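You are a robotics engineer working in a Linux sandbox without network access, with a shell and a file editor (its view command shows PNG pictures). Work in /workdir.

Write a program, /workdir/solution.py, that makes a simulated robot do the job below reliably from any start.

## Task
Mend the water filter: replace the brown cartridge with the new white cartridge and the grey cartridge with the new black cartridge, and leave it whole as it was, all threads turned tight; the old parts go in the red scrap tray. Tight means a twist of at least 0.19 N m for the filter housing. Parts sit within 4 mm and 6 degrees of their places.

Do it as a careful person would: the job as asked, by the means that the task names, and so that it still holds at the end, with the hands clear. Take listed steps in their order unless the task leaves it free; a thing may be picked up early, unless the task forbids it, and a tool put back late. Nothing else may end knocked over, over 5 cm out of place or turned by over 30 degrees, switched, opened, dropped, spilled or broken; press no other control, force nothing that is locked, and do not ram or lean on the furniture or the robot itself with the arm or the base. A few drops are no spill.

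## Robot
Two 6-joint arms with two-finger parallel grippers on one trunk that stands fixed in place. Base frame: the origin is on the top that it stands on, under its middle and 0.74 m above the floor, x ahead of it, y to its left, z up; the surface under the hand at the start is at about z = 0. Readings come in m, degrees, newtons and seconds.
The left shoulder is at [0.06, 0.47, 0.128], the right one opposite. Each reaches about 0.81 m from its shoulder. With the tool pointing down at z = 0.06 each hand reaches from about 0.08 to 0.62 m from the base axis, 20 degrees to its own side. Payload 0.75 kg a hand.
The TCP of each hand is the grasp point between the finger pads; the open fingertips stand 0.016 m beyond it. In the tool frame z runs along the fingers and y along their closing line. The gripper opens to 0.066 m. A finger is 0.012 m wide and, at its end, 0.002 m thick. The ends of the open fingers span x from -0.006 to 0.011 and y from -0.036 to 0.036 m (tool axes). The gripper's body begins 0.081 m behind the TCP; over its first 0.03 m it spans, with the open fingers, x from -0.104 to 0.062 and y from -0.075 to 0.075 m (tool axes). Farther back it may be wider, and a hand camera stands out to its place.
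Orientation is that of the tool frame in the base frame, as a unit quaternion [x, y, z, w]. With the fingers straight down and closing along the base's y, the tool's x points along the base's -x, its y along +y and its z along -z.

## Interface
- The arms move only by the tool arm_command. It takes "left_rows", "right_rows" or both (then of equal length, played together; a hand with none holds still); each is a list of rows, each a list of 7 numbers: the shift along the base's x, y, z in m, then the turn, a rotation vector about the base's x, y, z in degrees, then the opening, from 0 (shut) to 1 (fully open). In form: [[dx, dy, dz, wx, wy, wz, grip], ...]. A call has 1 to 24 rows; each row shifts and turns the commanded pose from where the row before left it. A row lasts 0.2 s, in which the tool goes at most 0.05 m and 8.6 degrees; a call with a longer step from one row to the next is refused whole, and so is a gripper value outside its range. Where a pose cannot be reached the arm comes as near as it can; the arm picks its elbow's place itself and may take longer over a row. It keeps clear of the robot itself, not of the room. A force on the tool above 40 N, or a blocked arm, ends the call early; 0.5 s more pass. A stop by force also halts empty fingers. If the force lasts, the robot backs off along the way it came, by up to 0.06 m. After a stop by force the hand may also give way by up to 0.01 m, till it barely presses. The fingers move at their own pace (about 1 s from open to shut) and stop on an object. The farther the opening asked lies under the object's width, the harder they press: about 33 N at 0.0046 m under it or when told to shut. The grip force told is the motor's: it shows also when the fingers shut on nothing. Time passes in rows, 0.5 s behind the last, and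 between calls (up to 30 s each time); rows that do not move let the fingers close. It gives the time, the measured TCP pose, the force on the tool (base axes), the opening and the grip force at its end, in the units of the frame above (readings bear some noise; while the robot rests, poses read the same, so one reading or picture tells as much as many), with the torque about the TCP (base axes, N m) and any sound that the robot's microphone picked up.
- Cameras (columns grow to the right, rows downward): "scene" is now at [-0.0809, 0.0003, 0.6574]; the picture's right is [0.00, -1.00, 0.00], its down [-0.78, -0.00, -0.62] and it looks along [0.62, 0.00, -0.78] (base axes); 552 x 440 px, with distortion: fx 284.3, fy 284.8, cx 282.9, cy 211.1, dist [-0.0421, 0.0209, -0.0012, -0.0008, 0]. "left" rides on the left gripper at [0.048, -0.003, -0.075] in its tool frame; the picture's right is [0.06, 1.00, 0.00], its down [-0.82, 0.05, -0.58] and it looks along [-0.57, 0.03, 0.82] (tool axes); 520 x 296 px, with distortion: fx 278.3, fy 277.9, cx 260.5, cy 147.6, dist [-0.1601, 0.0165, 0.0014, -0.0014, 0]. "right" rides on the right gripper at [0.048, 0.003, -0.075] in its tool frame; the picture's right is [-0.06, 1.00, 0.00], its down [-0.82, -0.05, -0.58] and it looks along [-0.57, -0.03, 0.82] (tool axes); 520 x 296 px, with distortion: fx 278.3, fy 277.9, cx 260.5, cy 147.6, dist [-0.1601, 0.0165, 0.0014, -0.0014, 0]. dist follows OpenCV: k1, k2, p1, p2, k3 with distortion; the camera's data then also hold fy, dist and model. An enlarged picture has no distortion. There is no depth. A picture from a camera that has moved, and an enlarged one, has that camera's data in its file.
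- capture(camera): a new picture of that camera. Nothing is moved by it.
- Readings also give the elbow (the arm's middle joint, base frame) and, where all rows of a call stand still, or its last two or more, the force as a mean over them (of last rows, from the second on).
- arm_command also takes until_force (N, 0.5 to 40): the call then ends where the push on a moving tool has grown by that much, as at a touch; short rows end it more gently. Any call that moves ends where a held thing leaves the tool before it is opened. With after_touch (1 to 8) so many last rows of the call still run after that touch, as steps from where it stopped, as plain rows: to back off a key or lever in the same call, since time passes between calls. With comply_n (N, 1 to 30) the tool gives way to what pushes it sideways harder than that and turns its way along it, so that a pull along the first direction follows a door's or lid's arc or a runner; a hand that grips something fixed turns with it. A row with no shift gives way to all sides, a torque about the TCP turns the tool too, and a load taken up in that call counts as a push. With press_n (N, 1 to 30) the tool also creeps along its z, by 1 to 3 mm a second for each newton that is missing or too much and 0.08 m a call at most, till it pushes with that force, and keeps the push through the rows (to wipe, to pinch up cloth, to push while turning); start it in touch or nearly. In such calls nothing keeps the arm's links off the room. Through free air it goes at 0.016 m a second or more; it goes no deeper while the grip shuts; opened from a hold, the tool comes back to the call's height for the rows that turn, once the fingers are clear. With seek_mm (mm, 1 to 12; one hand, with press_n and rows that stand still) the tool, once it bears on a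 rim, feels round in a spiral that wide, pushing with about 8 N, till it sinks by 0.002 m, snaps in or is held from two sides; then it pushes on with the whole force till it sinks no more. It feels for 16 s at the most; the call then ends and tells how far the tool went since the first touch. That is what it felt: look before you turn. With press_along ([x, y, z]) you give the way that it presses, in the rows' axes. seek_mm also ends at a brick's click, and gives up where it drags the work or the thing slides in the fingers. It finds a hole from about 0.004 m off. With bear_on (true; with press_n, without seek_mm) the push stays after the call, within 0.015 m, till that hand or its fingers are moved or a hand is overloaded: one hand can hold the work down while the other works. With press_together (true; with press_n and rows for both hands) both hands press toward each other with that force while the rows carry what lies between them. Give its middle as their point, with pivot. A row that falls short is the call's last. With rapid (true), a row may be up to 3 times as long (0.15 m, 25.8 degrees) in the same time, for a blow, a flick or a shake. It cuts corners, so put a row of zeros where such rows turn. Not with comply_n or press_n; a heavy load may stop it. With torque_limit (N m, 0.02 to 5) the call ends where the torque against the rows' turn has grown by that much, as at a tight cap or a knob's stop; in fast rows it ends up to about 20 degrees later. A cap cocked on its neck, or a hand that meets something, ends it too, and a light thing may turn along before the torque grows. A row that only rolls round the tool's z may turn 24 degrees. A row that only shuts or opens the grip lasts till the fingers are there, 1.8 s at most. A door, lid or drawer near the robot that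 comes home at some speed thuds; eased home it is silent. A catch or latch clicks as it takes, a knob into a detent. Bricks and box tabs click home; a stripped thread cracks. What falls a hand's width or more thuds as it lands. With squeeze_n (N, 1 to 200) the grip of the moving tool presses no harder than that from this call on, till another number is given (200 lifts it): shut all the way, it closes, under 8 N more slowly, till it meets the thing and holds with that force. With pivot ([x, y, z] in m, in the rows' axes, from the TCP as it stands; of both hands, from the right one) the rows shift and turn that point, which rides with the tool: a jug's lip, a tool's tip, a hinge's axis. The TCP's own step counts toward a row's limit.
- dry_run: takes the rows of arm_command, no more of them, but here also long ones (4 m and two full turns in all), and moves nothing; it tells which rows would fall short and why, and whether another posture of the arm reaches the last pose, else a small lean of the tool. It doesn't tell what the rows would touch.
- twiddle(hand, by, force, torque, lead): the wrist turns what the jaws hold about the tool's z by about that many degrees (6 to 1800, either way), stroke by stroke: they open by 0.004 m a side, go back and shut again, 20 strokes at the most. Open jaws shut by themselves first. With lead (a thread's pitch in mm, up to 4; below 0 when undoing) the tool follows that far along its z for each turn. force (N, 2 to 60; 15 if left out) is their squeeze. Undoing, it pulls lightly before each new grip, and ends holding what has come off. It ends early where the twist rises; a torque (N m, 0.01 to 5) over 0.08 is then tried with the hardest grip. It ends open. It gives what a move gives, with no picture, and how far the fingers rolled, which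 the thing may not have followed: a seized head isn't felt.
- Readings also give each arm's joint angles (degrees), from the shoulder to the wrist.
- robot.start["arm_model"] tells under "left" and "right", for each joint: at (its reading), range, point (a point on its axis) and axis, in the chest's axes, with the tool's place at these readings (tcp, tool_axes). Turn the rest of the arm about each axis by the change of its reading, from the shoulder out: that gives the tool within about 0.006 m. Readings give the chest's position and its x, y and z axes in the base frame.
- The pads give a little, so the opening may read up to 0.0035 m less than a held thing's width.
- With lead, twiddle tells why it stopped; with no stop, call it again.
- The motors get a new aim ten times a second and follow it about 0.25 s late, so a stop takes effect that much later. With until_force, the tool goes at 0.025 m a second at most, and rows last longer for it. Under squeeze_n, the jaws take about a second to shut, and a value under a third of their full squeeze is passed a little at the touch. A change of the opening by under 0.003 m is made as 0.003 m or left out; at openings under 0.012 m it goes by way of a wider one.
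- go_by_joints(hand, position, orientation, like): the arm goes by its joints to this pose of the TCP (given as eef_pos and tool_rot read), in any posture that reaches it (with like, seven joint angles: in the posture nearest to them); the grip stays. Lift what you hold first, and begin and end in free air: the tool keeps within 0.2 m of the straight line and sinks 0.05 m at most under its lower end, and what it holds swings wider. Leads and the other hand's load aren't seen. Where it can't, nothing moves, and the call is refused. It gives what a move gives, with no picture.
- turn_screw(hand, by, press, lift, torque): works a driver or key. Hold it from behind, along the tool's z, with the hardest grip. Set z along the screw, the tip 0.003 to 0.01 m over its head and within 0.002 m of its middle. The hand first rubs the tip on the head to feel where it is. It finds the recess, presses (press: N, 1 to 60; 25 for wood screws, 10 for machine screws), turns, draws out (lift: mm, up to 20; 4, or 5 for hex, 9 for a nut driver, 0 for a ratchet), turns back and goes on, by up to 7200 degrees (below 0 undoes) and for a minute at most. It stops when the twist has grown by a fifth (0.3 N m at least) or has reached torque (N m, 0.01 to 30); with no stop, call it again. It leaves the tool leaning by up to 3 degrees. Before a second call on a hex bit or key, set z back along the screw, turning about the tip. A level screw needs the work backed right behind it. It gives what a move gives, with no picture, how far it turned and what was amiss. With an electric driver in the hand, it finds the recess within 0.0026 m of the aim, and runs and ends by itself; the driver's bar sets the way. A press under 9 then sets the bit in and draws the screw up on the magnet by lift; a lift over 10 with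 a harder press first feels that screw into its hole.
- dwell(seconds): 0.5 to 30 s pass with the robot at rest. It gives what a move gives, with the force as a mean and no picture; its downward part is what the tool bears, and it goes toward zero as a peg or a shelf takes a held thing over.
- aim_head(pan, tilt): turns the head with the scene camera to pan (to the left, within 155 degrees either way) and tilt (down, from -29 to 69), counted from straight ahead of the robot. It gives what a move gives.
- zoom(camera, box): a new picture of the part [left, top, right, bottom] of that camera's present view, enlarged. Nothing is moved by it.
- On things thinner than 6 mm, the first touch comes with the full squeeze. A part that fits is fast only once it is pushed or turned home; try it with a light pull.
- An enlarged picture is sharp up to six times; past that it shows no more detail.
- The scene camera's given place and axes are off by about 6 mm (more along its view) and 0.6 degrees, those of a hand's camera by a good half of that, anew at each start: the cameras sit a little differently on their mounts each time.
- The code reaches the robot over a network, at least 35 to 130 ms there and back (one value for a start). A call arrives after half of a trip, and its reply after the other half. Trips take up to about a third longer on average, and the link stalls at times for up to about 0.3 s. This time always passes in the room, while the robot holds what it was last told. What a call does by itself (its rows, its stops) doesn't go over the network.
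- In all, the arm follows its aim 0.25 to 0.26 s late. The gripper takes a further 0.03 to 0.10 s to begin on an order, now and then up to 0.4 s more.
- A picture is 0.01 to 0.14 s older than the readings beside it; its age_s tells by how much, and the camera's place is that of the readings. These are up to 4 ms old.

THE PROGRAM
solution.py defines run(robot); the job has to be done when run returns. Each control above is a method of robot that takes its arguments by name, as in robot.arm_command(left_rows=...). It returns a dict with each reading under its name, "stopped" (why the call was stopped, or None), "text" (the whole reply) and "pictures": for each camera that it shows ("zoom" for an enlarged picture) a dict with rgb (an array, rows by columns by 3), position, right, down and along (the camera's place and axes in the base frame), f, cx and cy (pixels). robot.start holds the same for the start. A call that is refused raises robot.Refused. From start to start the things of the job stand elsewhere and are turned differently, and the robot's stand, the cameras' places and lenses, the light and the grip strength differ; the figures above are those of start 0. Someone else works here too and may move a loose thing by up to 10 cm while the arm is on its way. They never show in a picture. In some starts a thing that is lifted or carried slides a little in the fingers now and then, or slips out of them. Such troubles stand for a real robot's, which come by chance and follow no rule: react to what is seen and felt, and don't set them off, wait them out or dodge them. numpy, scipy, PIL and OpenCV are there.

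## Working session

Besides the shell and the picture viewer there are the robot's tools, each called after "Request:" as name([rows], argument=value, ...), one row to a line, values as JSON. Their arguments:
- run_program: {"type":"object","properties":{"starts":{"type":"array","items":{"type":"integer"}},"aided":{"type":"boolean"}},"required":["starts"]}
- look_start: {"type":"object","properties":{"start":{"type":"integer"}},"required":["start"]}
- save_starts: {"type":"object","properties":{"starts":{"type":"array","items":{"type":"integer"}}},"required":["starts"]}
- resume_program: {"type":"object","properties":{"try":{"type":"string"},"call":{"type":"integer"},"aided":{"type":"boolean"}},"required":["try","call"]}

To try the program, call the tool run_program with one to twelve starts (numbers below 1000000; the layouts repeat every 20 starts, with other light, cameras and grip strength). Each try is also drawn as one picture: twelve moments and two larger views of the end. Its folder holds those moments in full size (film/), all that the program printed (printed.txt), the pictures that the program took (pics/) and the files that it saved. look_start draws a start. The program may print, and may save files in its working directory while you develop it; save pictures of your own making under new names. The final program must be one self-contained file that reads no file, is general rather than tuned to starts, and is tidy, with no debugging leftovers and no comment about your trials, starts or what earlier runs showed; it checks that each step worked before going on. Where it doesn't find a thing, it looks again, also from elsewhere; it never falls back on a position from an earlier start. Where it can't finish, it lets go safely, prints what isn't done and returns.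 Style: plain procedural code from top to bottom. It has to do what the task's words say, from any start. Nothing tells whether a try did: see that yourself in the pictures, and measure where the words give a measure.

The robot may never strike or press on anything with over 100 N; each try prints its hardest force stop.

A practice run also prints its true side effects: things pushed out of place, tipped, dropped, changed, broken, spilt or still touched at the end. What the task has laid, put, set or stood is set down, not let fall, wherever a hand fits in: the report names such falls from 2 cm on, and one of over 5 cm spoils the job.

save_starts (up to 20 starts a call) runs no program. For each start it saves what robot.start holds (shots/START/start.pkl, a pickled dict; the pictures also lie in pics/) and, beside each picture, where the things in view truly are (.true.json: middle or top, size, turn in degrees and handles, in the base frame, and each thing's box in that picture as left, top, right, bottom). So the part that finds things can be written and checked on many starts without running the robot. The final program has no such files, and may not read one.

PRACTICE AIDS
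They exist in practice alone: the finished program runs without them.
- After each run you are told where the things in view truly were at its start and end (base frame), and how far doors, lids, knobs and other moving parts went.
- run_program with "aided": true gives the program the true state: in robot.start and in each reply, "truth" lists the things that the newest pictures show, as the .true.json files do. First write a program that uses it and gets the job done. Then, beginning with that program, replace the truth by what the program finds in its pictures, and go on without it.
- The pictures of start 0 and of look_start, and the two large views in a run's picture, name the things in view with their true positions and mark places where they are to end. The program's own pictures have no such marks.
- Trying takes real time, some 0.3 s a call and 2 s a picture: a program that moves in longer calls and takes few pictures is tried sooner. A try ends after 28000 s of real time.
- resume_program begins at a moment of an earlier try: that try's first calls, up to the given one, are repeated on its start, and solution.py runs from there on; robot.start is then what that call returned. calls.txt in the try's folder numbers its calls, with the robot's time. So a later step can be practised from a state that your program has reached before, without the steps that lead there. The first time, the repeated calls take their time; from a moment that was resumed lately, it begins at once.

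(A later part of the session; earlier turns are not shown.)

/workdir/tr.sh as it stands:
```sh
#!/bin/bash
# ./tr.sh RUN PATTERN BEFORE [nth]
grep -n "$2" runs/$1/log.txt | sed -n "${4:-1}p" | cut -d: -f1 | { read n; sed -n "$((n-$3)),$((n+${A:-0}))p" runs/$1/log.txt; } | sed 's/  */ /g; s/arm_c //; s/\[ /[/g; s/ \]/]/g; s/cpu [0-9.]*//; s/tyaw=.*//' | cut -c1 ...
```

Request:
run_program(starts=[22,25,26,28,30,31,34,35,36,37,38,39], aided=true)

```text
start 22: the program ran to its end; ended at 1245 s after 936 calls; force stops 1, the hardest at 40 N; side effects: none; picture: runs/029_start22/film.png
truly, at the start (base frame, m): white cartridge middle [0.114, 0.023, 0.06], turned 35.0 degrees; black cartridge middle [0.216, -0.071, 0.06], turned 1.0 degrees; filter housing middle [0.33, -0.04, 0.115], turned -90.0 degrees; filter housing middle [0.33, -0.18, 0.115], turned -90.0 degrees; white filter cover middle [0.33, -0.11, 0.176], turned -90.0 degrees; brown cartridge middle [0.33, -0.04, 0.096], turned -90.0 degrees; grey cartridge middle [0.33, -0.18, 0.096], turned -90.0 degrees; red scrap tray top [0.27, -0.42, 0.004], turned -90.0 degrees; red scrap tray middle [0.27, -0.42, 0.02], turned -90.0 degrees; leaflet middle [0.539, 0.241, 0.133], turned -89.0 degrees
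truly, at the end (base frame, m): white cartridge middle [0.33, -0.039, 0.096], turned 93.0 degrees; black cartridge middle [0.33, -0.179, 0.096], turned 49.0 degrees; filter housing middle [0.33, -0.04, 0.115], turned -39.0 degrees; filter housing middle [0.33, -0.18, 0.115], turned -94.0 degrees; white filter cover middle [0.33, -0.11, 0.176], turned -90.0 degrees; brown cartridge middle [0.275, -0.465, 0.064], turned -148.0 degrees; grey cartridge middle [0.275, -0.373, 0.064], turned -149.0 degrees; red scrap tray top [0.27, -0.42, 0.004], turned -90.0 degrees; red scrap tray middle [0.27, -0.42, 0.02], turned -90.0 degrees; leaflet middle [0.539, 0.241, 0.133], turned -89.0 degrees
Trouble: stopped in row 1 (right hand): the force on the tool passed its limit at 40 N (the readings are from after the stop); the commanded pose is now the measured one
The filter is mended.
calls 936 clock 1241.5 cpu 169

start 25: the program ran to its end; ended at 1394 s after 997 calls; force stops 1, the hardest at 40 N; side effects: none; picture: runs/029_start25/film.png
truly, at the start (base frame, m): white cartridge middle [0.422, 0.033, 0.06], turned -120.0 degrees; black cartridge middle [0.281, 0.277, 0.06], turned -124.0 degrees; filter housing middle [0.33, 0.06, 0.115], turned -90.0 degrees; filter housing middle [0.33, -0.08, 0.115], turned -90.0 degrees; white filter cover middle [0.33, -0.01, 0.176], turned -90.0 degrees; brown cartridge middle [0.33, 0.06, 0.096], turned -90.0 degrees; grey cartridge middle [0.33, -0.08, 0.096], turned -90.0 degrees; red scrap tray top [0.27, -0.32, 0.004], turned -90.0 degrees; red scrap tray middle [0.27, -0.32, 0.02], turned -90.0 degrees
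truly, at the end (base frame, m): white cartridge middle [0.331, 0.06, 0.096], turned -127.0 degrees; black cartridge middle [0.33, -0.08, 0.096], turned -121.0 degrees; filter housing middle [0.33, 0.06, 0.115], turned -37.0 degrees; filter housing middle [0.33, -0.08, 0.115], turned -101.0 degrees; white filter cover middle [0.33, -0.01, 0.176], turned -90.0 degrees; brown cartridge middle [0.279, -0.362, 0.064], turned -135.0 degrees; grey cartridge middle [0.273, -0.275, 0.064], turned -147.0 degrees; red scrap tray top [0.27, -0.32, 0.004], turned -90.0 degrees; red scrap tray middle [0.27, -0.32, 0.02], turned -90.0 degrees
Trouble: something is under the cover
Trouble: the left housing is not where it was
Trouble: stopped in row 1 (right hand): the force on the tool passed its limit at 40 N (the readings are from after the stop); the commanded pose is now the measured one
The filter is mended.
calls 997 clock 1391.1 cpu 194

start 26: the program ran to its end; ended at 1318 s after 946 calls; force stops 0; side effects: none; picture: runs/029_start26/film.png
truly, at the start (base frame, m): white cartridge middle [0.195, 0.315, 0.06], turned 78.0 degrees; black cartridge middle [0.075, 0.184, 0.06], turned 107.0 degrees; filter housing middle [0.33, 0.11, 0.115], turned -90.0 degrees; filter housing middle [0.33, -0.03, 0.115], turned -90.0 degrees; white filter cover middle [0.33, 0.04, 0.176], turned -90.0 degrees; brown cartridge middle [0.33, 0.11, 0.096], turned -90.0 degrees; grey cartridge middle [0.33, -0.03, 0.096], turned -90.0 degrees; red scrap tray top [0.27, -0.27, 0.004], turned -90.0 degrees; red scrap tray middle [0.27, -0.27, 0.02], turned -90.0 degrees; leaflet middle [0.542, 0.298, 0.133], turned -95.0 degrees
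truly, at the end (base frame, m): white cartridge middle [0.329, 0.11, 0.096], turned 74.0 degrees; black cartridge middle [0.331, -0.031, 0.096], turned 113.0 degrees; filter housing middle [0.33, 0.11, 0.115], turned 91.0 degrees; filter housing middle [0.33, -0.03, 0.115], turned 101.0 degrees; white filter cover middle [0.359, 0.036, 0.163], turned -90.0 degrees; brown cartridge middle [0.276, -0.312, 0.064], turned -165.0 degrees; grey cartridge middle [0.276, -0.222, 0.064], turned -61.0 degrees; red scrap tray top [0.27, -0.27, 0.004], turned -90.0 degrees; red scrap tray middle [0.27, -0.27, 0.02], turned -90.0 degrees; leaflet middle [0.542, 0.298, 0.133], turned -95.0 degrees
Trouble: the left housing is not where it was
The filter is mended.
calls 946 clock 1314.5 cpu 169

start 28: the program ran to its end; ended at 1351 s after 982 calls; force stops 0; side effects: none; picture: runs/029_start28/film.png
truly, at the start (base frame, m): white cartridge middle [0.271, 0.007, 0.06], turned 177.0 degrees; black cartridge middle [0.339, 0.21, 0.06], turned 14.0 degrees; filter housing middle [0.38, 0.06, 0.115], turned -90.0 degrees; filter housing middle [0.38, -0.08, 0.115], turned -90.0 degrees; white filter cover middle [0.38, -0.01, 0.176], turned -90.0 degrees; brown cartridge middle [0.38, 0.06, 0.096], turned -90.0 degrees; grey cartridge middle [0.38, -0.08, 0.096], turned -90.0 degrees; red scrap tray top [0.32, -0.32, 0.004], turned -90.0 degrees; red scrap tray middle [0.32, -0.32, 0.02], turned -90.0 degrees
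truly, at the end (base frame, m): white cartridge middle [0.38, 0.059, 0.096], turned -179.0 degrees; black cartridge middle [0.381, -0.08, 0.096], turned -58.0 degrees; filter housing middle [0.38, 0.06, 0.115], turned 98.0 degrees; filter housing middle [0.38, -0.08, 0.115], turned 61.0 degrees; white filter cover middle [0.38, -0.01, 0.176], turned -90.0 degrees; brown cartridge middle [0.331, -0.363, 0.064], turned -121.0 degrees; grey cartridge middle [0.326, -0.272, 0.064], turned -149.0 degrees; red scrap tray top [0.32, -0.32, 0.004], turned -90.0 degrees; red scrap tray middle [0.32, -0.32, 0.02], turned -90.0 degrees
Trouble: the right housing does not come up
The filter is mended.
calls 982 clock 1347.5 cpu 166

start 30: the program ran to its end; ended at 1325 s after 907 calls; force stops 0; side effects: none; picture: runs/029_start30/film.png
truly, at the start (base frame, m): white cartridge middle [0.089, 0.288, 0.06], turned 92.0 degrees; black cartridge middle [0.346, 0.395, 0.06], turned -114.0 degrees; filter housing middle [0.33, 0.16, 0.115], turned -90.0 degrees; filter housing middle [0.33, 0.02, 0.115], turned -90.0 degrees; white filter cover middle [0.33, 0.09, 0.176], turned -90.0 degrees; brown cartridge middle [0.33, 0.16, 0.096], turned -90.0 degrees; grey cartridge middle [0.33, 0.02, 0.096], turned -90.0 degrees; red scrap tray top [0.27, -0.22, 0.004], turned -90.0 degrees; red scrap tray middle [0.27, -0.22, 0.02], turned -90.0 degrees
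truly, at the end (base frame, m): white cartridge middle [0.331, 0.159, 0.096], turned 120.0 degrees; black cartridge middle [0.33, 0.019, 0.096], turned -158.0 degrees; filter housing middle [0.33, 0.16, 0.115], turned 105.0 degrees; filter housing middle [0.33, 0.02, 0.115], turned 41.0 degrees; white filter cover middle [0.33, 0.09, 0.176], turned -90.0 degrees; brown cartridge middle [0.273, -0.175, 0.064], turned -75.0 degrees; grey cartridge middle [0.278, -0.259, 0.064], turned -77.0 degrees; red scrap tray top [0.27, -0.22, 0.004], turned -90.0 degrees; leaflet middle [0.613, 0.448, 0.133], turned -87.0 degrees; red scrap tray middle [0.27, -0.22, 0.02], turned -90.0 degrees
Trouble: something is under the right housing
Trouble: the right housing is not where it was
The filter is mended.
calls 907 clock 1322.0 cpu 170

start 31: the program ran to its end; ended at 1297 s after 892 calls; force stops 0; side effects: none; picture: runs/029_start31/film.png
truly, at the start (base frame, m): white cartridge middle [0.278, 0.286, 0.06], turned -167.0 degrees; black cartridge middle [0.181, 0.05, 0.06], turned 163.0 degrees; filter housing middle [0.33, 0.11, 0.115], turned -90.0 degrees; filter housing middle [0.33, -0.03, 0.115], turned -90.0 degrees; white filter cover middle [0.33, 0.04, 0.176], turned -90.0 degrees; brown cartridge middle [0.33, 0.11, 0.096], turned -90.0 degrees; grey cartridge middle [0.33, -0.03, 0.096], turned -90.0 degrees; red scrap tray top [0.27, -0.27, 0.004], turned -90.0 degrees; red scrap tray middle [0.27, -0.27, 0.02], turned -90.0 degrees
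truly, at the end (base frame, m): white cartridge middle [0.329, 0.11, 0.096], turned 169.0 degrees; black cartridge middle [0.331, -0.031, 0.096], turned 155.0 degrees; filter housing middle [0.33, 0.11, 0.115], turned 95.0 degrees; filter housing middle [0.33, -0.03, 0.115], turned -39.0 degrees; white filter cover middle [0.33, 0.04, 0.176], turned -89.0 degrees; brown cartridge middle [0.283, -0.31, 0.064], turned -106.0 degrees; grey cartridge middle [0.275, -0.221, 0.064], turned -64.0 degrees; red scrap tray top [0.27, -0.27, 0.004], turned -90.0 degrees; red scrap tray middle [0.27, -0.27, 0.02], turned -90.0 degrees; leaflet middle [0.601, 0.417, 0.133], turned -105.0 degrees
The filter is mended.
calls 892 clock 1294.4 cpu 159

start 34: the program ran to its end; ended at 1187 s after 874 calls; force stops 0; side effects: none; picture: runs/029_start34/film.png
truly, at the start (base frame, m): white cartridge middle [0.118, 0.106, 0.06], turned 173.0 degrees; black cartridge middle [0.232, 0.189, 0.06], turned -108.0 degrees; filter housing middle [0.33, 0.06, 0.115], turned -90.0 degrees; filter housing middle [0.33, -0.08, 0.115], turned -90.0 degrees; white filter cover middle [0.33, -0.01, 0.176], turned -90.0 degrees; brown cartridge middle [0.33, 0.06, 0.096], turned -90.0 degrees; grey cartridge middle [0.33, -0.08, 0.096], turned -90.0 degrees; red scrap tray top [0.27, -0.32, 0.004], turned -90.0 degrees; red scrap tray middle [0.27, -0.32, 0.02], turned -90.0 degrees
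truly, at the end (base frame, m): white cartridge middle [0.329, 0.059, 0.096], turned -171.0 degrees; black cartridge middle [0.33, -0.081, 0.096], turned -93.0 degrees; filter housing middle [0.33, 0.06, 0.115], turned -66.0 degrees; filter housing middle [0.33, -0.08, 0.115], turned -111.0 degrees; white filter cover middle [0.33, -0.01, 0.176], turned -90.0 degrees; brown cartridge middle [0.284, -0.362, 0.064], turned -136.0 degrees; grey cartridge middle [0.275, -0.273, 0.064], turned -152.0 degrees; red scrap tray top [0.27, -0.32, 0.004], turned -90.0 degrees; red scrap tray middle [0.27, -0.32, 0.02], turned -90.0 degrees; leaflet middle [0.553, 0.388, 0.133], turned -93.0 degrees
The filter is mended.
calls 874 clock 1183.4 cpu 163

start 35: the program ran to its end; ended at 1377 s after 979 calls; force stops 1, the hardest at 40 N; side effects: none; picture: runs/029_start35/film.png
truly, at the start (base frame, m): white cartridge middle [0.178, 0.096, 0.06], turned -138.0 degrees; black cartridge middle [0.287, 0.343, 0.06], turned -1.0 degrees; filter housing middle [0.38, 0.06, 0.115], turned -90.0 degrees; filter housing middle [0.38, -0.08, 0.115], turned -90.0 degrees; white filter cover middle [0.38, -0.01, 0.176], turned -90.0 degrees; brown cartridge middle [0.38, 0.06, 0.096], turned -90.0 degrees; grey cartridge middle [0.38, -0.08, 0.096], turned -90.0 degrees; red scrap tray top [0.32, -0.32, 0.004], turned -90.0 degrees; red scrap tray middle [0.32, -0.32, 0.02], turned -90.0 degrees; leaflet middle [0.642, 0.248, 0.133], turned -103.0 degrees
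truly, at the end (base frame, m): white cartridge middle [0.38, 0.061, 0.096], turned -124.0 degrees; black cartridge middle [0.38, -0.08, 0.096], turned 18.0 degrees; filter housing middle [0.38, 0.06, 0.115], turned 84.0 degrees; filter housing middle [0.38, -0.08, 0.115], turned -67.0 degrees; white filter cover middle [0.38, -0.01, 0.176], turned -90.0 degrees; brown cartridge middle [0.326, -0.362, 0.064], turned -180.0 degrees; grey cartridge middle [0.328, -0.273, 0.064], turned -80.0 degrees; red scrap tray top [0.32, -0.32, 0.004], turned -90.0 degrees; red scrap tray middle [0.32, -0.32, 0.02], turned -90.0 degrees
Trouble: stopped in row 1 (right hand): the force on the tool passed its limit at 40 N (the readings are from after the stop); the commanded pose is now the measured one
The filter is mended.
calls 979 clock 1374.0 cpu 169

start 36: the program ran to its end; ended at 1218 s after 915 calls; force stops 0; side effects: none; picture: runs/029_start36/film.png
truly, at the start (base frame, m): white cartridge middle [0.317, 0.326, 0.06], turned -136.0 degrees; black cartridge middle [0.431, 0.203, 0.06], turned -24.0 degrees; filter housing middle [0.33, 0.11, 0.115], turned -90.0 degrees; filter housing middle [0.33, -0.03, 0.115], turned -90.0 degrees; white filter cover middle [0.33, 0.04, 0.176], turned -90.0 degrees; brown cartridge middle [0.33, 0.11, 0.096], turned -90.0 degrees; grey cartridge middle [0.33, -0.03, 0.096], turned -90.0 degrees; red scrap tray top [0.27, -0.27, 0.004], turned -90.0 degrees; red scrap tray middle [0.27, -0.27, 0.02], turned -90.0 degrees
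truly, at the end (base frame, m): white cartridge middle [0.329, 0.109, 0.096], turned -166.0 degrees; black cartridge middle [0.331, -0.031, 0.096], turned -74.0 degrees; filter housing middle [0.33, 0.11, 0.115], turned -41.0 degrees; filter housing middle [0.33, -0.03, 0.115], turned -66.0 degrees; white filter cover middle [0.33, 0.04, 0.176], turned -90.0 degrees; brown cartridge middle [0.284, -0.313, 0.064], turned -106.0 degrees; grey cartridge middle [0.277, -0.218, 0.064], turned -59.0 degrees; red scrap tray top [0.27, -0.27, 0.004], turned -90.0 degrees; red scrap tray middle [0.27, -0.27, 0.02], turned -90.0 degrees
The filter is mended.
calls 915 clock 1216.0 cpu 158

start 37: the program ran to its end; ended at 151 s after 109 calls; force stops 0; side effects: none; picture: runs/029_start37/film.png
truly, at the start (base frame, m): white cartridge middle [0.128, 0.043, 0.06], turned 37.0 degrees; black cartridge middle [0.423, 0.144, 0.06], turned 30.0 degrees; filter housing middle [0.38, -0.04, 0.115], turned -90.0 degrees; filter housing middle [0.38, -0.18, 0.115], turned -90.0 degrees; white filter cover middle [0.38, -0.11, 0.176], turned -90.0 degrees; brown cartridge middle [0.38, -0.04, 0.096], turned -90.0 degrees; grey cartridge middle [0.38, -0.18, 0.096], turned -90.0 degrees; red scrap tray top [0.32, -0.42, 0.004], turned -90.0 degrees; red scrap tray middle [0.32, -0.42, 0.02], turned -90.0 degrees
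truly, at the end (base frame, m): white cartridge middle [0.128, 0.043, 0.06], turned 37.0 degrees; black cartridge middle [0.423, 0.144, 0.06], turned 30.0 degrees; filter housing middle [0.38, -0.04, 0.115], turned -90.0 degrees; filter housing middle [0.38, -0.18, 0.115], turned -90.0 degrees; white filter cover middle [0.38, -0.11, 0.176], turned -90.0 degrees; brown cartridge middle [0.38, -0.04, 0.096], turned -90.0 degrees; grey cartridge middle [0.38, -0.18, 0.096], turned -90.0 degrees; red scrap tray top [0.32, -0.42, 0.004], turned -90.0 degrees; red scrap tray middle [0.32, -0.42, 0.02], turned -90.0 degrees
Trouble: the right hand does not make out the filter
Trouble: the right hand does not make out the filter
Trouble: the filter is not to be found
Trouble: the filter is not to be found
Trouble: the filter is not to be found
Not done: finding the filter, taking the cover off, taking the left housing off, taking the right housing off, scrapping the brown cartridge, fitting the white cartridge, scrapping the grey cartridge, fitting the black cartridge, screwing the left housing on, screwing the right housing on, putting the cover on, checking on the brown cartridge, checking on the grey cartridge
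calls 109 clock 150.6 cpu 39

start 38: the program ran to its end; ended at 620 s after 420 calls; force stops 3, the hardest at 40 N; side effects: none; picture: runs/029_start38/film.png
truly, at the start (base frame, m): white cartridge middle [0.168, 0.107, 0.06], turned 0.0 degrees; black cartridge middle [0.222, -0.009, 0.06], turned 119.0 degrees; filter housing middle [0.38, 0.01, 0.115], turned -90.0 degrees; filter housing middle [0.38, -0.13, 0.115], turned -90.0 degrees; white filter cover middle [0.38, -0.06, 0.176], turned -90.0 degrees; brown cartridge middle [0.38, 0.01, 0.096], turned -90.0 degrees; grey cartridge middle [0.38, -0.13, 0.096], turned -90.0 degrees; red scrap tray top [0.32, -0.37, 0.004], turned -90.0 degrees; red scrap tray middle [0.32, -0.37, 0.02], turned -90.0 degrees
truly, at the end (base frame, m): white cartridge middle [0.168, 0.107, 0.06], turned 0.0 degrees; black cartridge middle [0.222, -0.009, 0.06], turned 119.0 degrees; filter housing middle [0.249, 0.293, 0.067], turned 149.0 degrees; filter housing middle [0.38, -0.13, 0.124], turned -109.0 degrees; white filter cover middle [0.098, -0.174, 0.036], turned -148.0 degrees; brown cartridge middle [0.381, 0.01, 0.096], turned -89.0 degrees; grey cartridge middle [0.38, -0.13, 0.096], turned -90.0 degrees; red scrap tray top [0.32, -0.37, 0.004], turned -90.0 degrees; red scrap tray middle [0.32, -0.37, 0.02], turned -90.0 degrees
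Trouble: stopped in row 2 (right hand): the force on the tool passed its limit at 40 N (the readings are from after the stop); the commanded pose is now the measured one
While freeing the hands: stopped in row 2 (right hand): the force on the tool passed its limit at 40 N (the readings are from after the stop); the commanded pose is now the measured one
While freeing the hands: stopped in row 4 (right hand): the force on the tool passed its limit at 40 N (the readings are from after the stop); the commanded pose is now the measured one
While freeing the hands: stopped in row 4 (right hand): the held thing left the tool; the commanded pose is now the measured one
Not done: taking the right housing off, scrapping the brown cartridge, fitting the white cartridge, scrapping the grey cartridge, fitting the black cartridge, screwing the left housing on, screwing the right housing on, putting the cover on, checking on the brown cartridge, checking on the grey cartridge
calls 420 clock 620.4 cpu 63

start 39: the program ran to its end; ended at 1409 s after 1014 calls; force stops 2, the hardest at 40 N; side effects: none; picture: runs/029_start39/film.png
truly, at the start (base frame, m): white cartridge middle [0.142, 0.119, 0.06], turned -34.0 degrees; black cartridge middle [0.314, 0.225, 0.06], turned 103.0 degrees; filter housing middle [0.33, 0.06, 0.115], turned -90.0 degrees; filter housing middle [0.33, -0.08, 0.115], turned -90.0 degrees; white filter cover middle [0.33, -0.01, 0.176], turned -90.0 degrees; brown cartridge middle [0.33, 0.06, 0.096], turned -90.0 degrees; grey cartridge middle [0.33, -0.08, 0.096], turned -90.0 degrees; red scrap tray top [0.27, -0.32, 0.004], turned -90.0 degrees; red scrap tray middle [0.27, -0.32, 0.02], turned -90.0 degrees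; leaflet middle [0.568, 0.214, 0.133], turned -77.0 degrees
truly, at the end (base frame, m): white cartridge middle [0.33, 0.059, 0.096], turned -12.0 degrees; black cartridge middle [0.33, -0.081, 0.096], turned 107.0 degrees; filter housing middle [0.33, 0.06, 0.115], turned -48.0 degrees; filter housing middle [0.33, -0.08, 0.115], turned 94.0 degrees; white filter cover middle [0.33, -0.01, 0.176], turned -90.0 degrees; brown cartridge middle [0.282, -0.365, 0.064], turned -120.0 degrees; grey cartridge middle [0.274, -0.275, 0.064], turned -143.0 degrees; red scrap tray top [0.27, -0.32, 0.004], turned -90.0 degrees; red scrap tray middle [0.27, -0.32, 0.02], turned -90.0 degrees
Trouble: stopped in row 1 (left hand): the force on the tool passed its limit at 40 N (the readings are from after the stop); the commanded pose is now the measured one
Trouble: stopped in row 1 (right hand): the force on the tool passed its limit at 40 N (the readings are from after the stop); the commanded pose is now the measured one
The filter is mended.
calls 1014 clock 1405.8 cpu 174
```

```bash
cd /workdir; A=22 W=175 ./tr.sh 029_start26 "heard: snap" 12 1 | grep -v "< \|> "; grep -h "#.*passed its limit" runs/029_start{22,25,35,39}/log.txt | sed 's/  */ /g' | cut -c1-150
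```

```text
 #923 l t=1294.5 n=1 d [0.3 0.2 -8.] [0. 0.2 0.3] p [0.3279 0.0353 0.2345] F [7.2, -10.3, 4.4] T [0.25, 0.08, -0.03] o 0.0154 
 #924 l t=1295.2 n=1 d [-0.1 0.7 -7.] [0.3 -0. 0.1] p [0.3274 0.0362 0.2278] F [7.0, -10.6, 3.9] T [0.21, 0.15, -0.02] o 0.0154 
 #925 l t=1296.0 n=1 d [0.3 0.2 -4.8] [0.1 -0.2 0.1] p [0.328 0.036 0.2245] F [6.8, -9.4, 3.9] T [0.22, 0.13, -0.07] o 0.0154 
 #926 l t=1296.8 n=1 d [-0.1 0.3 -3.7] [0. -0.1 0.1] p [0.3285 0.037 0.2182] F [8.3, -11.7, 3.2] T [0.16, 0.18, -0.04] o 0.0154 
 #927 l t=1297.6 n=1 d [-0.4 -0.3 -3.] [-0.1 -0.1 -0.] p [0.3285 0.0373 0.2163] F [9.4, -12.6, 7.6] T [0.53, 0.18, -0.1] o 0.0154 
 #928 l t=1298.4 n=1 d [-0.4 -0.4 -3.] [0. 0. -0.1] p [0.3281 0.0374 0.2161] F [8.7, -13.0, 8.4] T [0.52, 0.19, -0.07] o 0.0154 
 #929 l t=1299.2 n=1 d [0. 0. -3.] [0. 0. 0.] p [0.328 0.0374 0.2157] F [9.6, -11.5, 9.6] T [0.55, 0.29, -0.1] o 0.0154 
 #930 l t=1299.9 n=1 d [0. 0. -3.] [0. 0. 0.] p [0.3278 0.0375 0.2156] F [8.5, -12.2, 10.7] T [0.52, 0.31, -0.08] o 0.0154 
 #931 l t=1300.7 n=1 d [-0.2 0.5 -2.2] [0.3 0.2 -0.] p [0.3277 0.0375 0.2156] F [5.6, -6.5, 6.5] T [0.19, 0.06, 0.07] o 0.0154 
 #932 l t=1301.5 n=1 d [-1.6 3.3 -14.2] [2.1 1.3 -0.2] p [0.3277 0.0376 0.2154] F [12.7, -18.5, 18.0] T [0.25, 0.07, -0.01] o 0.0154 
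 #933 l t=1302.2 n=1 d [0. 0. 0.] [0. 0. 0.] p [0.3276 0.0376 0.2153] F [8.8, -14.0, 12.0] T [-0.22, -0.21, 0.06] o 0.0154 
 #934 l t=1303.0 n=1 d [-1.7 3.5 -15.1] [2.3 1.3 -0.2] p [0.3278 0.0375 0.2144] F [17.2, -23.4, 26.6] T [0.23, 0.27, -0.16] o 0.0154 ['heard: snap']
 #937 l t=1305.1 n=1 d [5.2 -10.4 44.7] [-6.7 -3.9 0.6] p [0.3274 0.0303 0.2235] F [-5.1, 3.4, -9.9] T [0.47, 0.03, -0.03] o 0.0161 ['heard: pop']
 #938 l t=1306.1 n=1 d [0. 0. 0.] [0. 0. 0.] p [0.3341 0.0254 0.241] F [1.6, -2.9, -2.5] T [0.26, 0.16, -0.03] o 0.0356 
 #939 l t=1307.9 n=6 d [-4. 22.8 54.2] [-0.9 -0.6 -0.2] p [0.3321 0.0458 0.2998] F [-1.2, -0.8, -6.5] T [-0.16, -0.18, 0.08] o 0.0356 
 #940 l t=1308.8 n=1 d [-3.4 0.1 -13.9] [0.9 0.8 -0.4] p [0.3305 0.0458 0.2927] F [8.5, -11.2, 7.2] T [0.12, 0.04, -0.02] o 0.0356 
 #941 l t=1309.5 n=1 d [-0.2 0.8 -7.6] [0.8 0.4 0.2] p [0.3309 0.0469 0.2869] F [8.1, -9.1, 6.3] T [-0.01, 0.05, -0.02] o 0.0356 
 #942 l t=1313.3 n=16 d [-37. 451.4 37.2] [20.4 18.5 87.2] p [0.2865 0.5009 0.3342] F [-5.5, -0.5, -8.6] T [-0.06, -0.25, -0.02] o 0.0356 
 #943 l t=1314.5 n=1 d [0. 0. 0.] [0. 0. 0.] p [0.2868 0.5028 0.3345] F [-5.1, 1.0, -8.8] T [-0.05, -0.26, -0.07] o 0.0658 
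 #871 arm_c r t=1181.0 n=1 d [-0.5 -1.1 -5.9] [-0.8 0.6 0. ] p [ 0.3253 -0.1045 0.217 ] F [3.5, 3.2, 3.3] T [-0.38, 0.51, 0.06] o 0.0153 stopped in ro
 #932 arm_c r t=1325.4 n=1 d [-0.9 -2. -9.4] [-1.4 0.8 0.1] p [ 0.3307 -0.0109 0.2121] F [0.6, 1.1, -2.1] T [-0.14, 0.35, 0.21] o 0.0153 stopped in ro
 #909 arm_c r t=1303.3 n=1 d [ -1.6 -2.7 -13.6] [-1.8 1.2 0.3] p [ 0.3806 -0.0184 0.2053] F [0.0, 0.6, -3.3] T [-0.04, 0.35, 0.19] o 0.0153 stopped in
 #885 arm_c l t=1276.3 n=1 d [-0.4 0.7 -3.1] [ 0.5 0.2 -0.1] p [ 0.3277 -0.0139 0.2179] F [0.3, -3.1, 0.2] T [0.41, -0.06, -0.06] o 0.0154 stopped in 
 #949 arm_c r t=1339.3 n=1 d [-0.5 -1. -4.2] [-0.6 0.3 0.1] p [ 0.3319 -0.0166 0.2063] F [1.3, 1.4, -1.9] T [-0.15, 0.46, 0.26] o 0.0154 stopped in ro
```

```bash
cd /workdir && for s in 22 35 38; do W=150 A=0 ./tr.sh 029_start$s "#.*passed its limit" 9 1 | grep -v "< "; echo; done; grep FIT runs/029_start37/log.txt | sed 's/  */ /g; s/c=\[[^]]*\]//; s/cpu.*//; s/ttilt.*//' | head -40
```

```text
 #863 r t=1174.7 n=1 d [-0.1 0.3 -3.] [-0.3 -0. -0.3] p [0.3256 -0.1045 0.2188] F [7.9, 9.8, 7.5] T [-0.34, 0.3, 0.1] o 0.0153 
 #864 r t=1175.4 n=1 d [0.1 0. -2.9] [0. -0. -0.] p [0.3257 -0.1046 0.2179] F [9.1, 9.8, 8.6] T [-0.39, 0.41, 0.06] o 0.0153 
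 #865 r t=1176.2 n=1 d [0.1 0. -2.9] [0. -0. -0.] p [0.3254 -0.105 0.2179] F [8.8, 10.0, 10.2] T [-0.43, 0.36, 0.03] o 0.0153 
 #866 r t=1177.0 n=1 d [-0.2 -0.4 -2.2] [-0.3 0.2 0.] p [0.3252 -0.1051 0.2178] F [6.1, 8.0, 8.2] T [-0.21, 0.18, 0.01] o 0.0153 
 #867 r t=1177.8 n=1 d [-0.7 -1.5 -8.5] [-1.2 0.8 0.] p [0.325 -0.1051 0.2179] F [10.7, 13.0, 16.3] T [-0.31, 0.4, 0.11] o 0.0153 
 #868 r t=1178.5 n=1 d [-0.2 -0.4 -2.1] [-0.3 0.2 0.] p [0.325 -0.1051 0.2179] F [9.9, 12.1, 15.7] T [-0.22, 0.28, 0.09] o 0.0153 
 #869 r t=1179.3 n=1 d [-0.6 -1.2 -6.6] [-0.9 0.6 0.] p [0.3249 -0.105 0.2178] F [10.6, 12.7, 18.1] T [0.02, 0.3, 0.13] o 0.0153 
 #870 r t=1180.0 n=1 d [-0.6 -1.3 -7.4] [-1. 0.7 0.] p [0.3249 -0.1051 0.2176] F [11.3, 14.2, 22.3] T [0.24, -0.1, -0.04] o 0.0153 
 #871 r t=1181.0 n=1 d [-0.5 -1.1 -5.9] [-0.8 0.6 0.] p [0.3253 -0.1045 0.217] F [3.5, 3.2, 3.3] T [-0.38, 0.51, 0.06] o 0.0153 stopped in row 1 (righ

 #901 r t=1296.5 n=1 d [-0.6 0.6 -3.1] [0.1 0. 0.3] p [0.3816 -0.0176 0.2122] F [10.4, 10.7, 2.8] T [-0.25, 0.17, 0.14] o 0.0153 
 #902 r t=1297.3 n=1 d [-0. 0. -2.9] [-0.1 0.2 -0.] p [0.381 -0.0178 0.2086] F [11.4, 12.1, 2.5] T [-0.21, 0.12, 0.11] o 0.0153 
 #903 r t=1298.1 n=1 d [0.3 0.2 -3.] [-0. 0.1 -0.] p [0.3811 -0.0176 0.2084] F [3.1, 2.2, -2.6] T [0.15, -0.16, -0.1] o 0.0153 
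 #904 r t=1298.9 n=1 d [-0.1 -0.1 -3.] [0. 0. 0.] p [0.381 -0.0179 0.2077] F [9.1, 10.5, 3.1] T [-0.27, 0.22, 0.12] o 0.0153 
 #905 r t=1299.7 n=1 d [-0.1 -0.1 -3.] [0. 0. 0.] p [0.3806 -0.0177 0.2072] F [11.1, 11.0, 6.5] T [-0.49, 0.28, 0.13] o 0.0153 
 #906 r t=1300.5 n=1 d [-1.2 -2.1 -10.7] [-1.4 0.9 0.2] p [0.3805 -0.0178 0.2072] F [9.9, 11.6, 5.3] T [-0.09, 0.12, 0.07] o 0.0153 
 #907 r t=1301.3 n=1 d [-2.2 -3.8 -18.9] [-2.5 1.6 0.4] p [0.3804 -0.0179 0.2072] F [15.1, 19.3, 16.5] T [0.08, -0.05, 0.04] o 0.0153 
 #908 r t=1302.1 n=1 d [-0.3 -0.6 -2.9] [-0.4 0.2 0.1] p [0.3804 -0.018 0.2067] F [15.5, 19.3, 14.0] T [0.42, -0.16, -0.03] o 0.0153 
 #909 r t=1303.3 n=1 d [-1.6 -2.7 -13.6] [-1.8 1.2 0.3] p [0.3806 -0.0184 0.2053] F [0.0, 0.6, -3.3] T [-0.04, 0.35, 0.19] o 0.0153 stopped in row 1 (

 #397 r t=590.5 n=1 d [0.2 1. 8.] [0.8 -0.8 -0.1] p [0.3783 -0.1282 0.1938] F [-0.3, -1.4, -4.1] T [-0.06, 0.16, 0.01] o 0.0661 
 #398 r t=591.4 n=1 d [1.1 0.3 1.9] [0.3 -0.3 0.2] p [0.379 -0.1264 0.1957] F [0.0, 0.7, -4.0] T [-0.11, 0.13, 0.0] o 0.0661 
 > grasp right right housing (call 398)
 #399 r t=592.7 n=1 d [0. 0. 0.] [0. 0. 0.] p [0.3805 -0.1266 0.1962] F [0.2, -0.4, -0.9] T [-0.03, -0.34, -0.04] o 0.0389 
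 #400 r t=593.7 n=2 d [-0. 0. 10.] [0. -0. 0.] p [0.3805 -0.1266 0.1963] F [-3.4, -3.4, -20.9] T [0.53, -0.42, 0.03] o 0.0389 
 #401 r t=594.7 n=2 d [-0. 0. 10.] [0. -0. 0.] p [0.3806 -0.1264 0.1964] F [-3.9, -4.9, -29.6] T [0.57, -0.34, -0.02] o 0.0389 
 #402 r t=595.7 n=2 d [-0.1 0.2 0.2] [-0.2 -0.4 10.] p [0.3802 -0.1261 0.1968] F [-5.9, -6.0, -29.6] T [0.42, -0.51, -0.06] o 0.0389 
 #403 r t=597.1 n=2 d [-0. 0. 10.] [0. -0. 0.] p [0.3798 -0.1265 0.1991] F [3.9, 3.6, 2.5] T [-0.07, 0.51, 0.08] o 0.0389 stopped in row 2 (right hand

 FIT001 filter filter ['sceneZ'] -> seen m/v/w 473/525/532 sur 3  tilt=0.0 ERR=[1.3 3.2 0. ] 
 FIT002 fingers left ['leftZ'] -> seen m/v/w 143/149/240 sur 2 
 FIT003 fingers right ['rightZ'] -> seen m/v/w 82/155/240 sur 0 
 FIT004 tray table ['sceneZ'] -> seen m/v/w 167/204/204 sur 3  tilt=0.0 yaw=0.1 ERR=[4.5 0.1 0. ] 
 FIT005 leaflet table ['sceneZ'] -> seen m/v/w 74/83/83 sur 1  tilt=0.0 yaw=3.5 
 FIT006 black cartridge table ['sceneZ'] -> seen m/v/w 188/198/211 sur 0  tilt=0.0 ERR=[2.2 2.6 0. ] 
 FIT007 white cartridge table ['sceneZ'] -> seen m/v/w 146/162/162 sur 0  tilt=0.0 ERR=[2.4 3.7 0. ] 
 FIT008 filter filter ['left'] -> seen m/v/w 215/274/395 sur 3  tilt=0.0 ERR=[-0.1 0.3 0. ] 
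 FIT009 filter filter ['left'] -> seen m/v/w 250/309/364 sur 1  tilt=0.0 ERR=[-0.3 0.6 0. ] 
 FIT010 filter filter ['left'] -> seen m/v/w 195/232/312 sur 1  tilt=0.0 ERR=[-0.6 0.7 0. ] 
 FIT011 filter filter ['left'] -> seen m/v/w 166/217/362 sur 1  tilt=0.0 ERR=[-0.5 1. 0. ] 
 FIT012 filter filter ['left'] -> seen m/v/w 132/169/292 sur 2  tilt=0.0 ERR=[-0.5 1.1 0. ] 
 FIT013 filter filter ['right'] -> seen m/v/w 125/156/215 sur 15  tilt=0.0 ERR=[3.3 3.7 0. ] 
 FIT014 filter filter ['right'] -> gone m/v/w 113/213/282 sur 110  tilt=0.0 ERR=[3.3 3.7 0. ] 
 FIT015 filter filter ['right'] -> seen m/v/w 149/190/244 sur 44  tilt=0.0 ERR=[1.9 5.2 0. ] 
 FIT016 filter filter ['right'] -> gone m/v/w 188/251/384 sur 124  tilt=0.0 ERR=[1.9 5.2 0. ] 
 FIT017 filter filter ['right'] -> gone m/v/w 158/189/225 sur 80  tilt=0.0 ERR=[1.9 5.2 0. ] 
 FIT018 filter filter ['sceneZ'] -> seen m/v/w 470/514/515 sur 13  tilt=0.0 ERR=[1.4 6.3 0. ] 
 FIT019 fingers left ['leftZ'] -> seen m/v/w 135/152/240 sur 1 
 FIT020 fingers right ['rightZ'] -> seen m/v/w 139/143/240 sur 28 
 FIT021 filter filter ['left'] -> seen m/v/w 210/266/396 sur 1  tilt=0.0 ERR=[-0.3 7. 0. ] 
 FIT022 filter filter ['left'] -> seen m/v/w 247/305/350 sur 0  tilt=0.0 ERR=[-0.1 6.9 0. ] 
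 FIT023 filter filter ['left'] -> seen m/v/w 198/235/311 sur 0  tilt=0.0 ERR=[-0.2 6.8 0. ] 
 FIT024 filter filter ['left'] -> seen m/v/w 172/217/364 sur 0  tilt=0.0 ERR=[-0.1 6.9 0. ] 
 FIT025 filter filter ['left'] -> seen m/v/w 140/171/291 sur 0  tilt=0.0 ERR=[-0. 6.8 0. ] 
 FIT026 filter filter ['right'] -> gone m/v/w 106/178/255 sur 66  tilt=0.0 ERR=[-0. 6.8 0. ] 
 FIT027 filter filter ['right'] -> seen m/v/w 146/193/247 sur 4  tilt=0.0 ERR=[0.2 7. 0. ] 
 FIT028 filter filter ['right'] -> gone m/v/w 186/301/336 sur 114  tilt=0.0 ERR=[0.2 7. 0. ] 
 FIT029 filter filter ['right'] -> gone m/v/w 179/284/402 sur 138  tilt=0.0 ERR=[0.2 7. 0. ] 
 FIT030 filter filter ['right'] -> gone m/v/w 145/183/223 sur 78  tilt=0.0 ERR=[0.2 7. 0. ] 
 FIT031 filter filter ['sceneZ'] -> gone m/v/w 233/512/512 sur 1  tilt=0.0 ERR=[ 1. 11. 0.] 
 FIT032 filter filter ['sceneZ'] -> gone m/v/w 107/507/510 sur 0  tilt=0.0 ERR=[ 1. 53. 0.] 
 FIT033 filter filter ['sceneZ'] -> gone m/v/w 29/451/453 sur 0  tilt=0.0 ERR=[-95. 23. 0.] 
 FIT034 filter filter ['sceneZ'] -> gone m/v/w 19/443/461 sur 3  tilt=0.0 ERR=[ 65.7 328.6 0. ] 
 FIT035 filter filter ['sceneZ'] -> gone m/v/w 233/512/512 sur 1  tilt=0.0 ERR=[ 1. 11. 0.] 
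 FIT036 filter filter ['sceneZ'] -> gone m/v/w 107/507/510 sur 0  tilt=0.0 ERR=[ 1. 53. 0.] 
 FIT037 filter filter ['sceneZ'] -> gone m/v/w 28/451/453 sur 0  tilt=0.0 ERR=[-95. 23. 0.] 
 FIT038 filter filter ['sceneZ'] -> gone m/v/w 19/443/461 sur 3  tilt=0.0 ERR=[ 65.7 328.6 0. ] 
 FIT039 filter filter ['sceneZ'] -> gone m/v/w 231/512/512 sur 1  tilt=0.0 ERR=[ 1. 11. 0.] 
 FIT040 filter filter ['sceneZ'] -> gone m/v/w 109/507/510 sur 0  tilt=0.0 ERR=[ 1. 53. 0.] 
```

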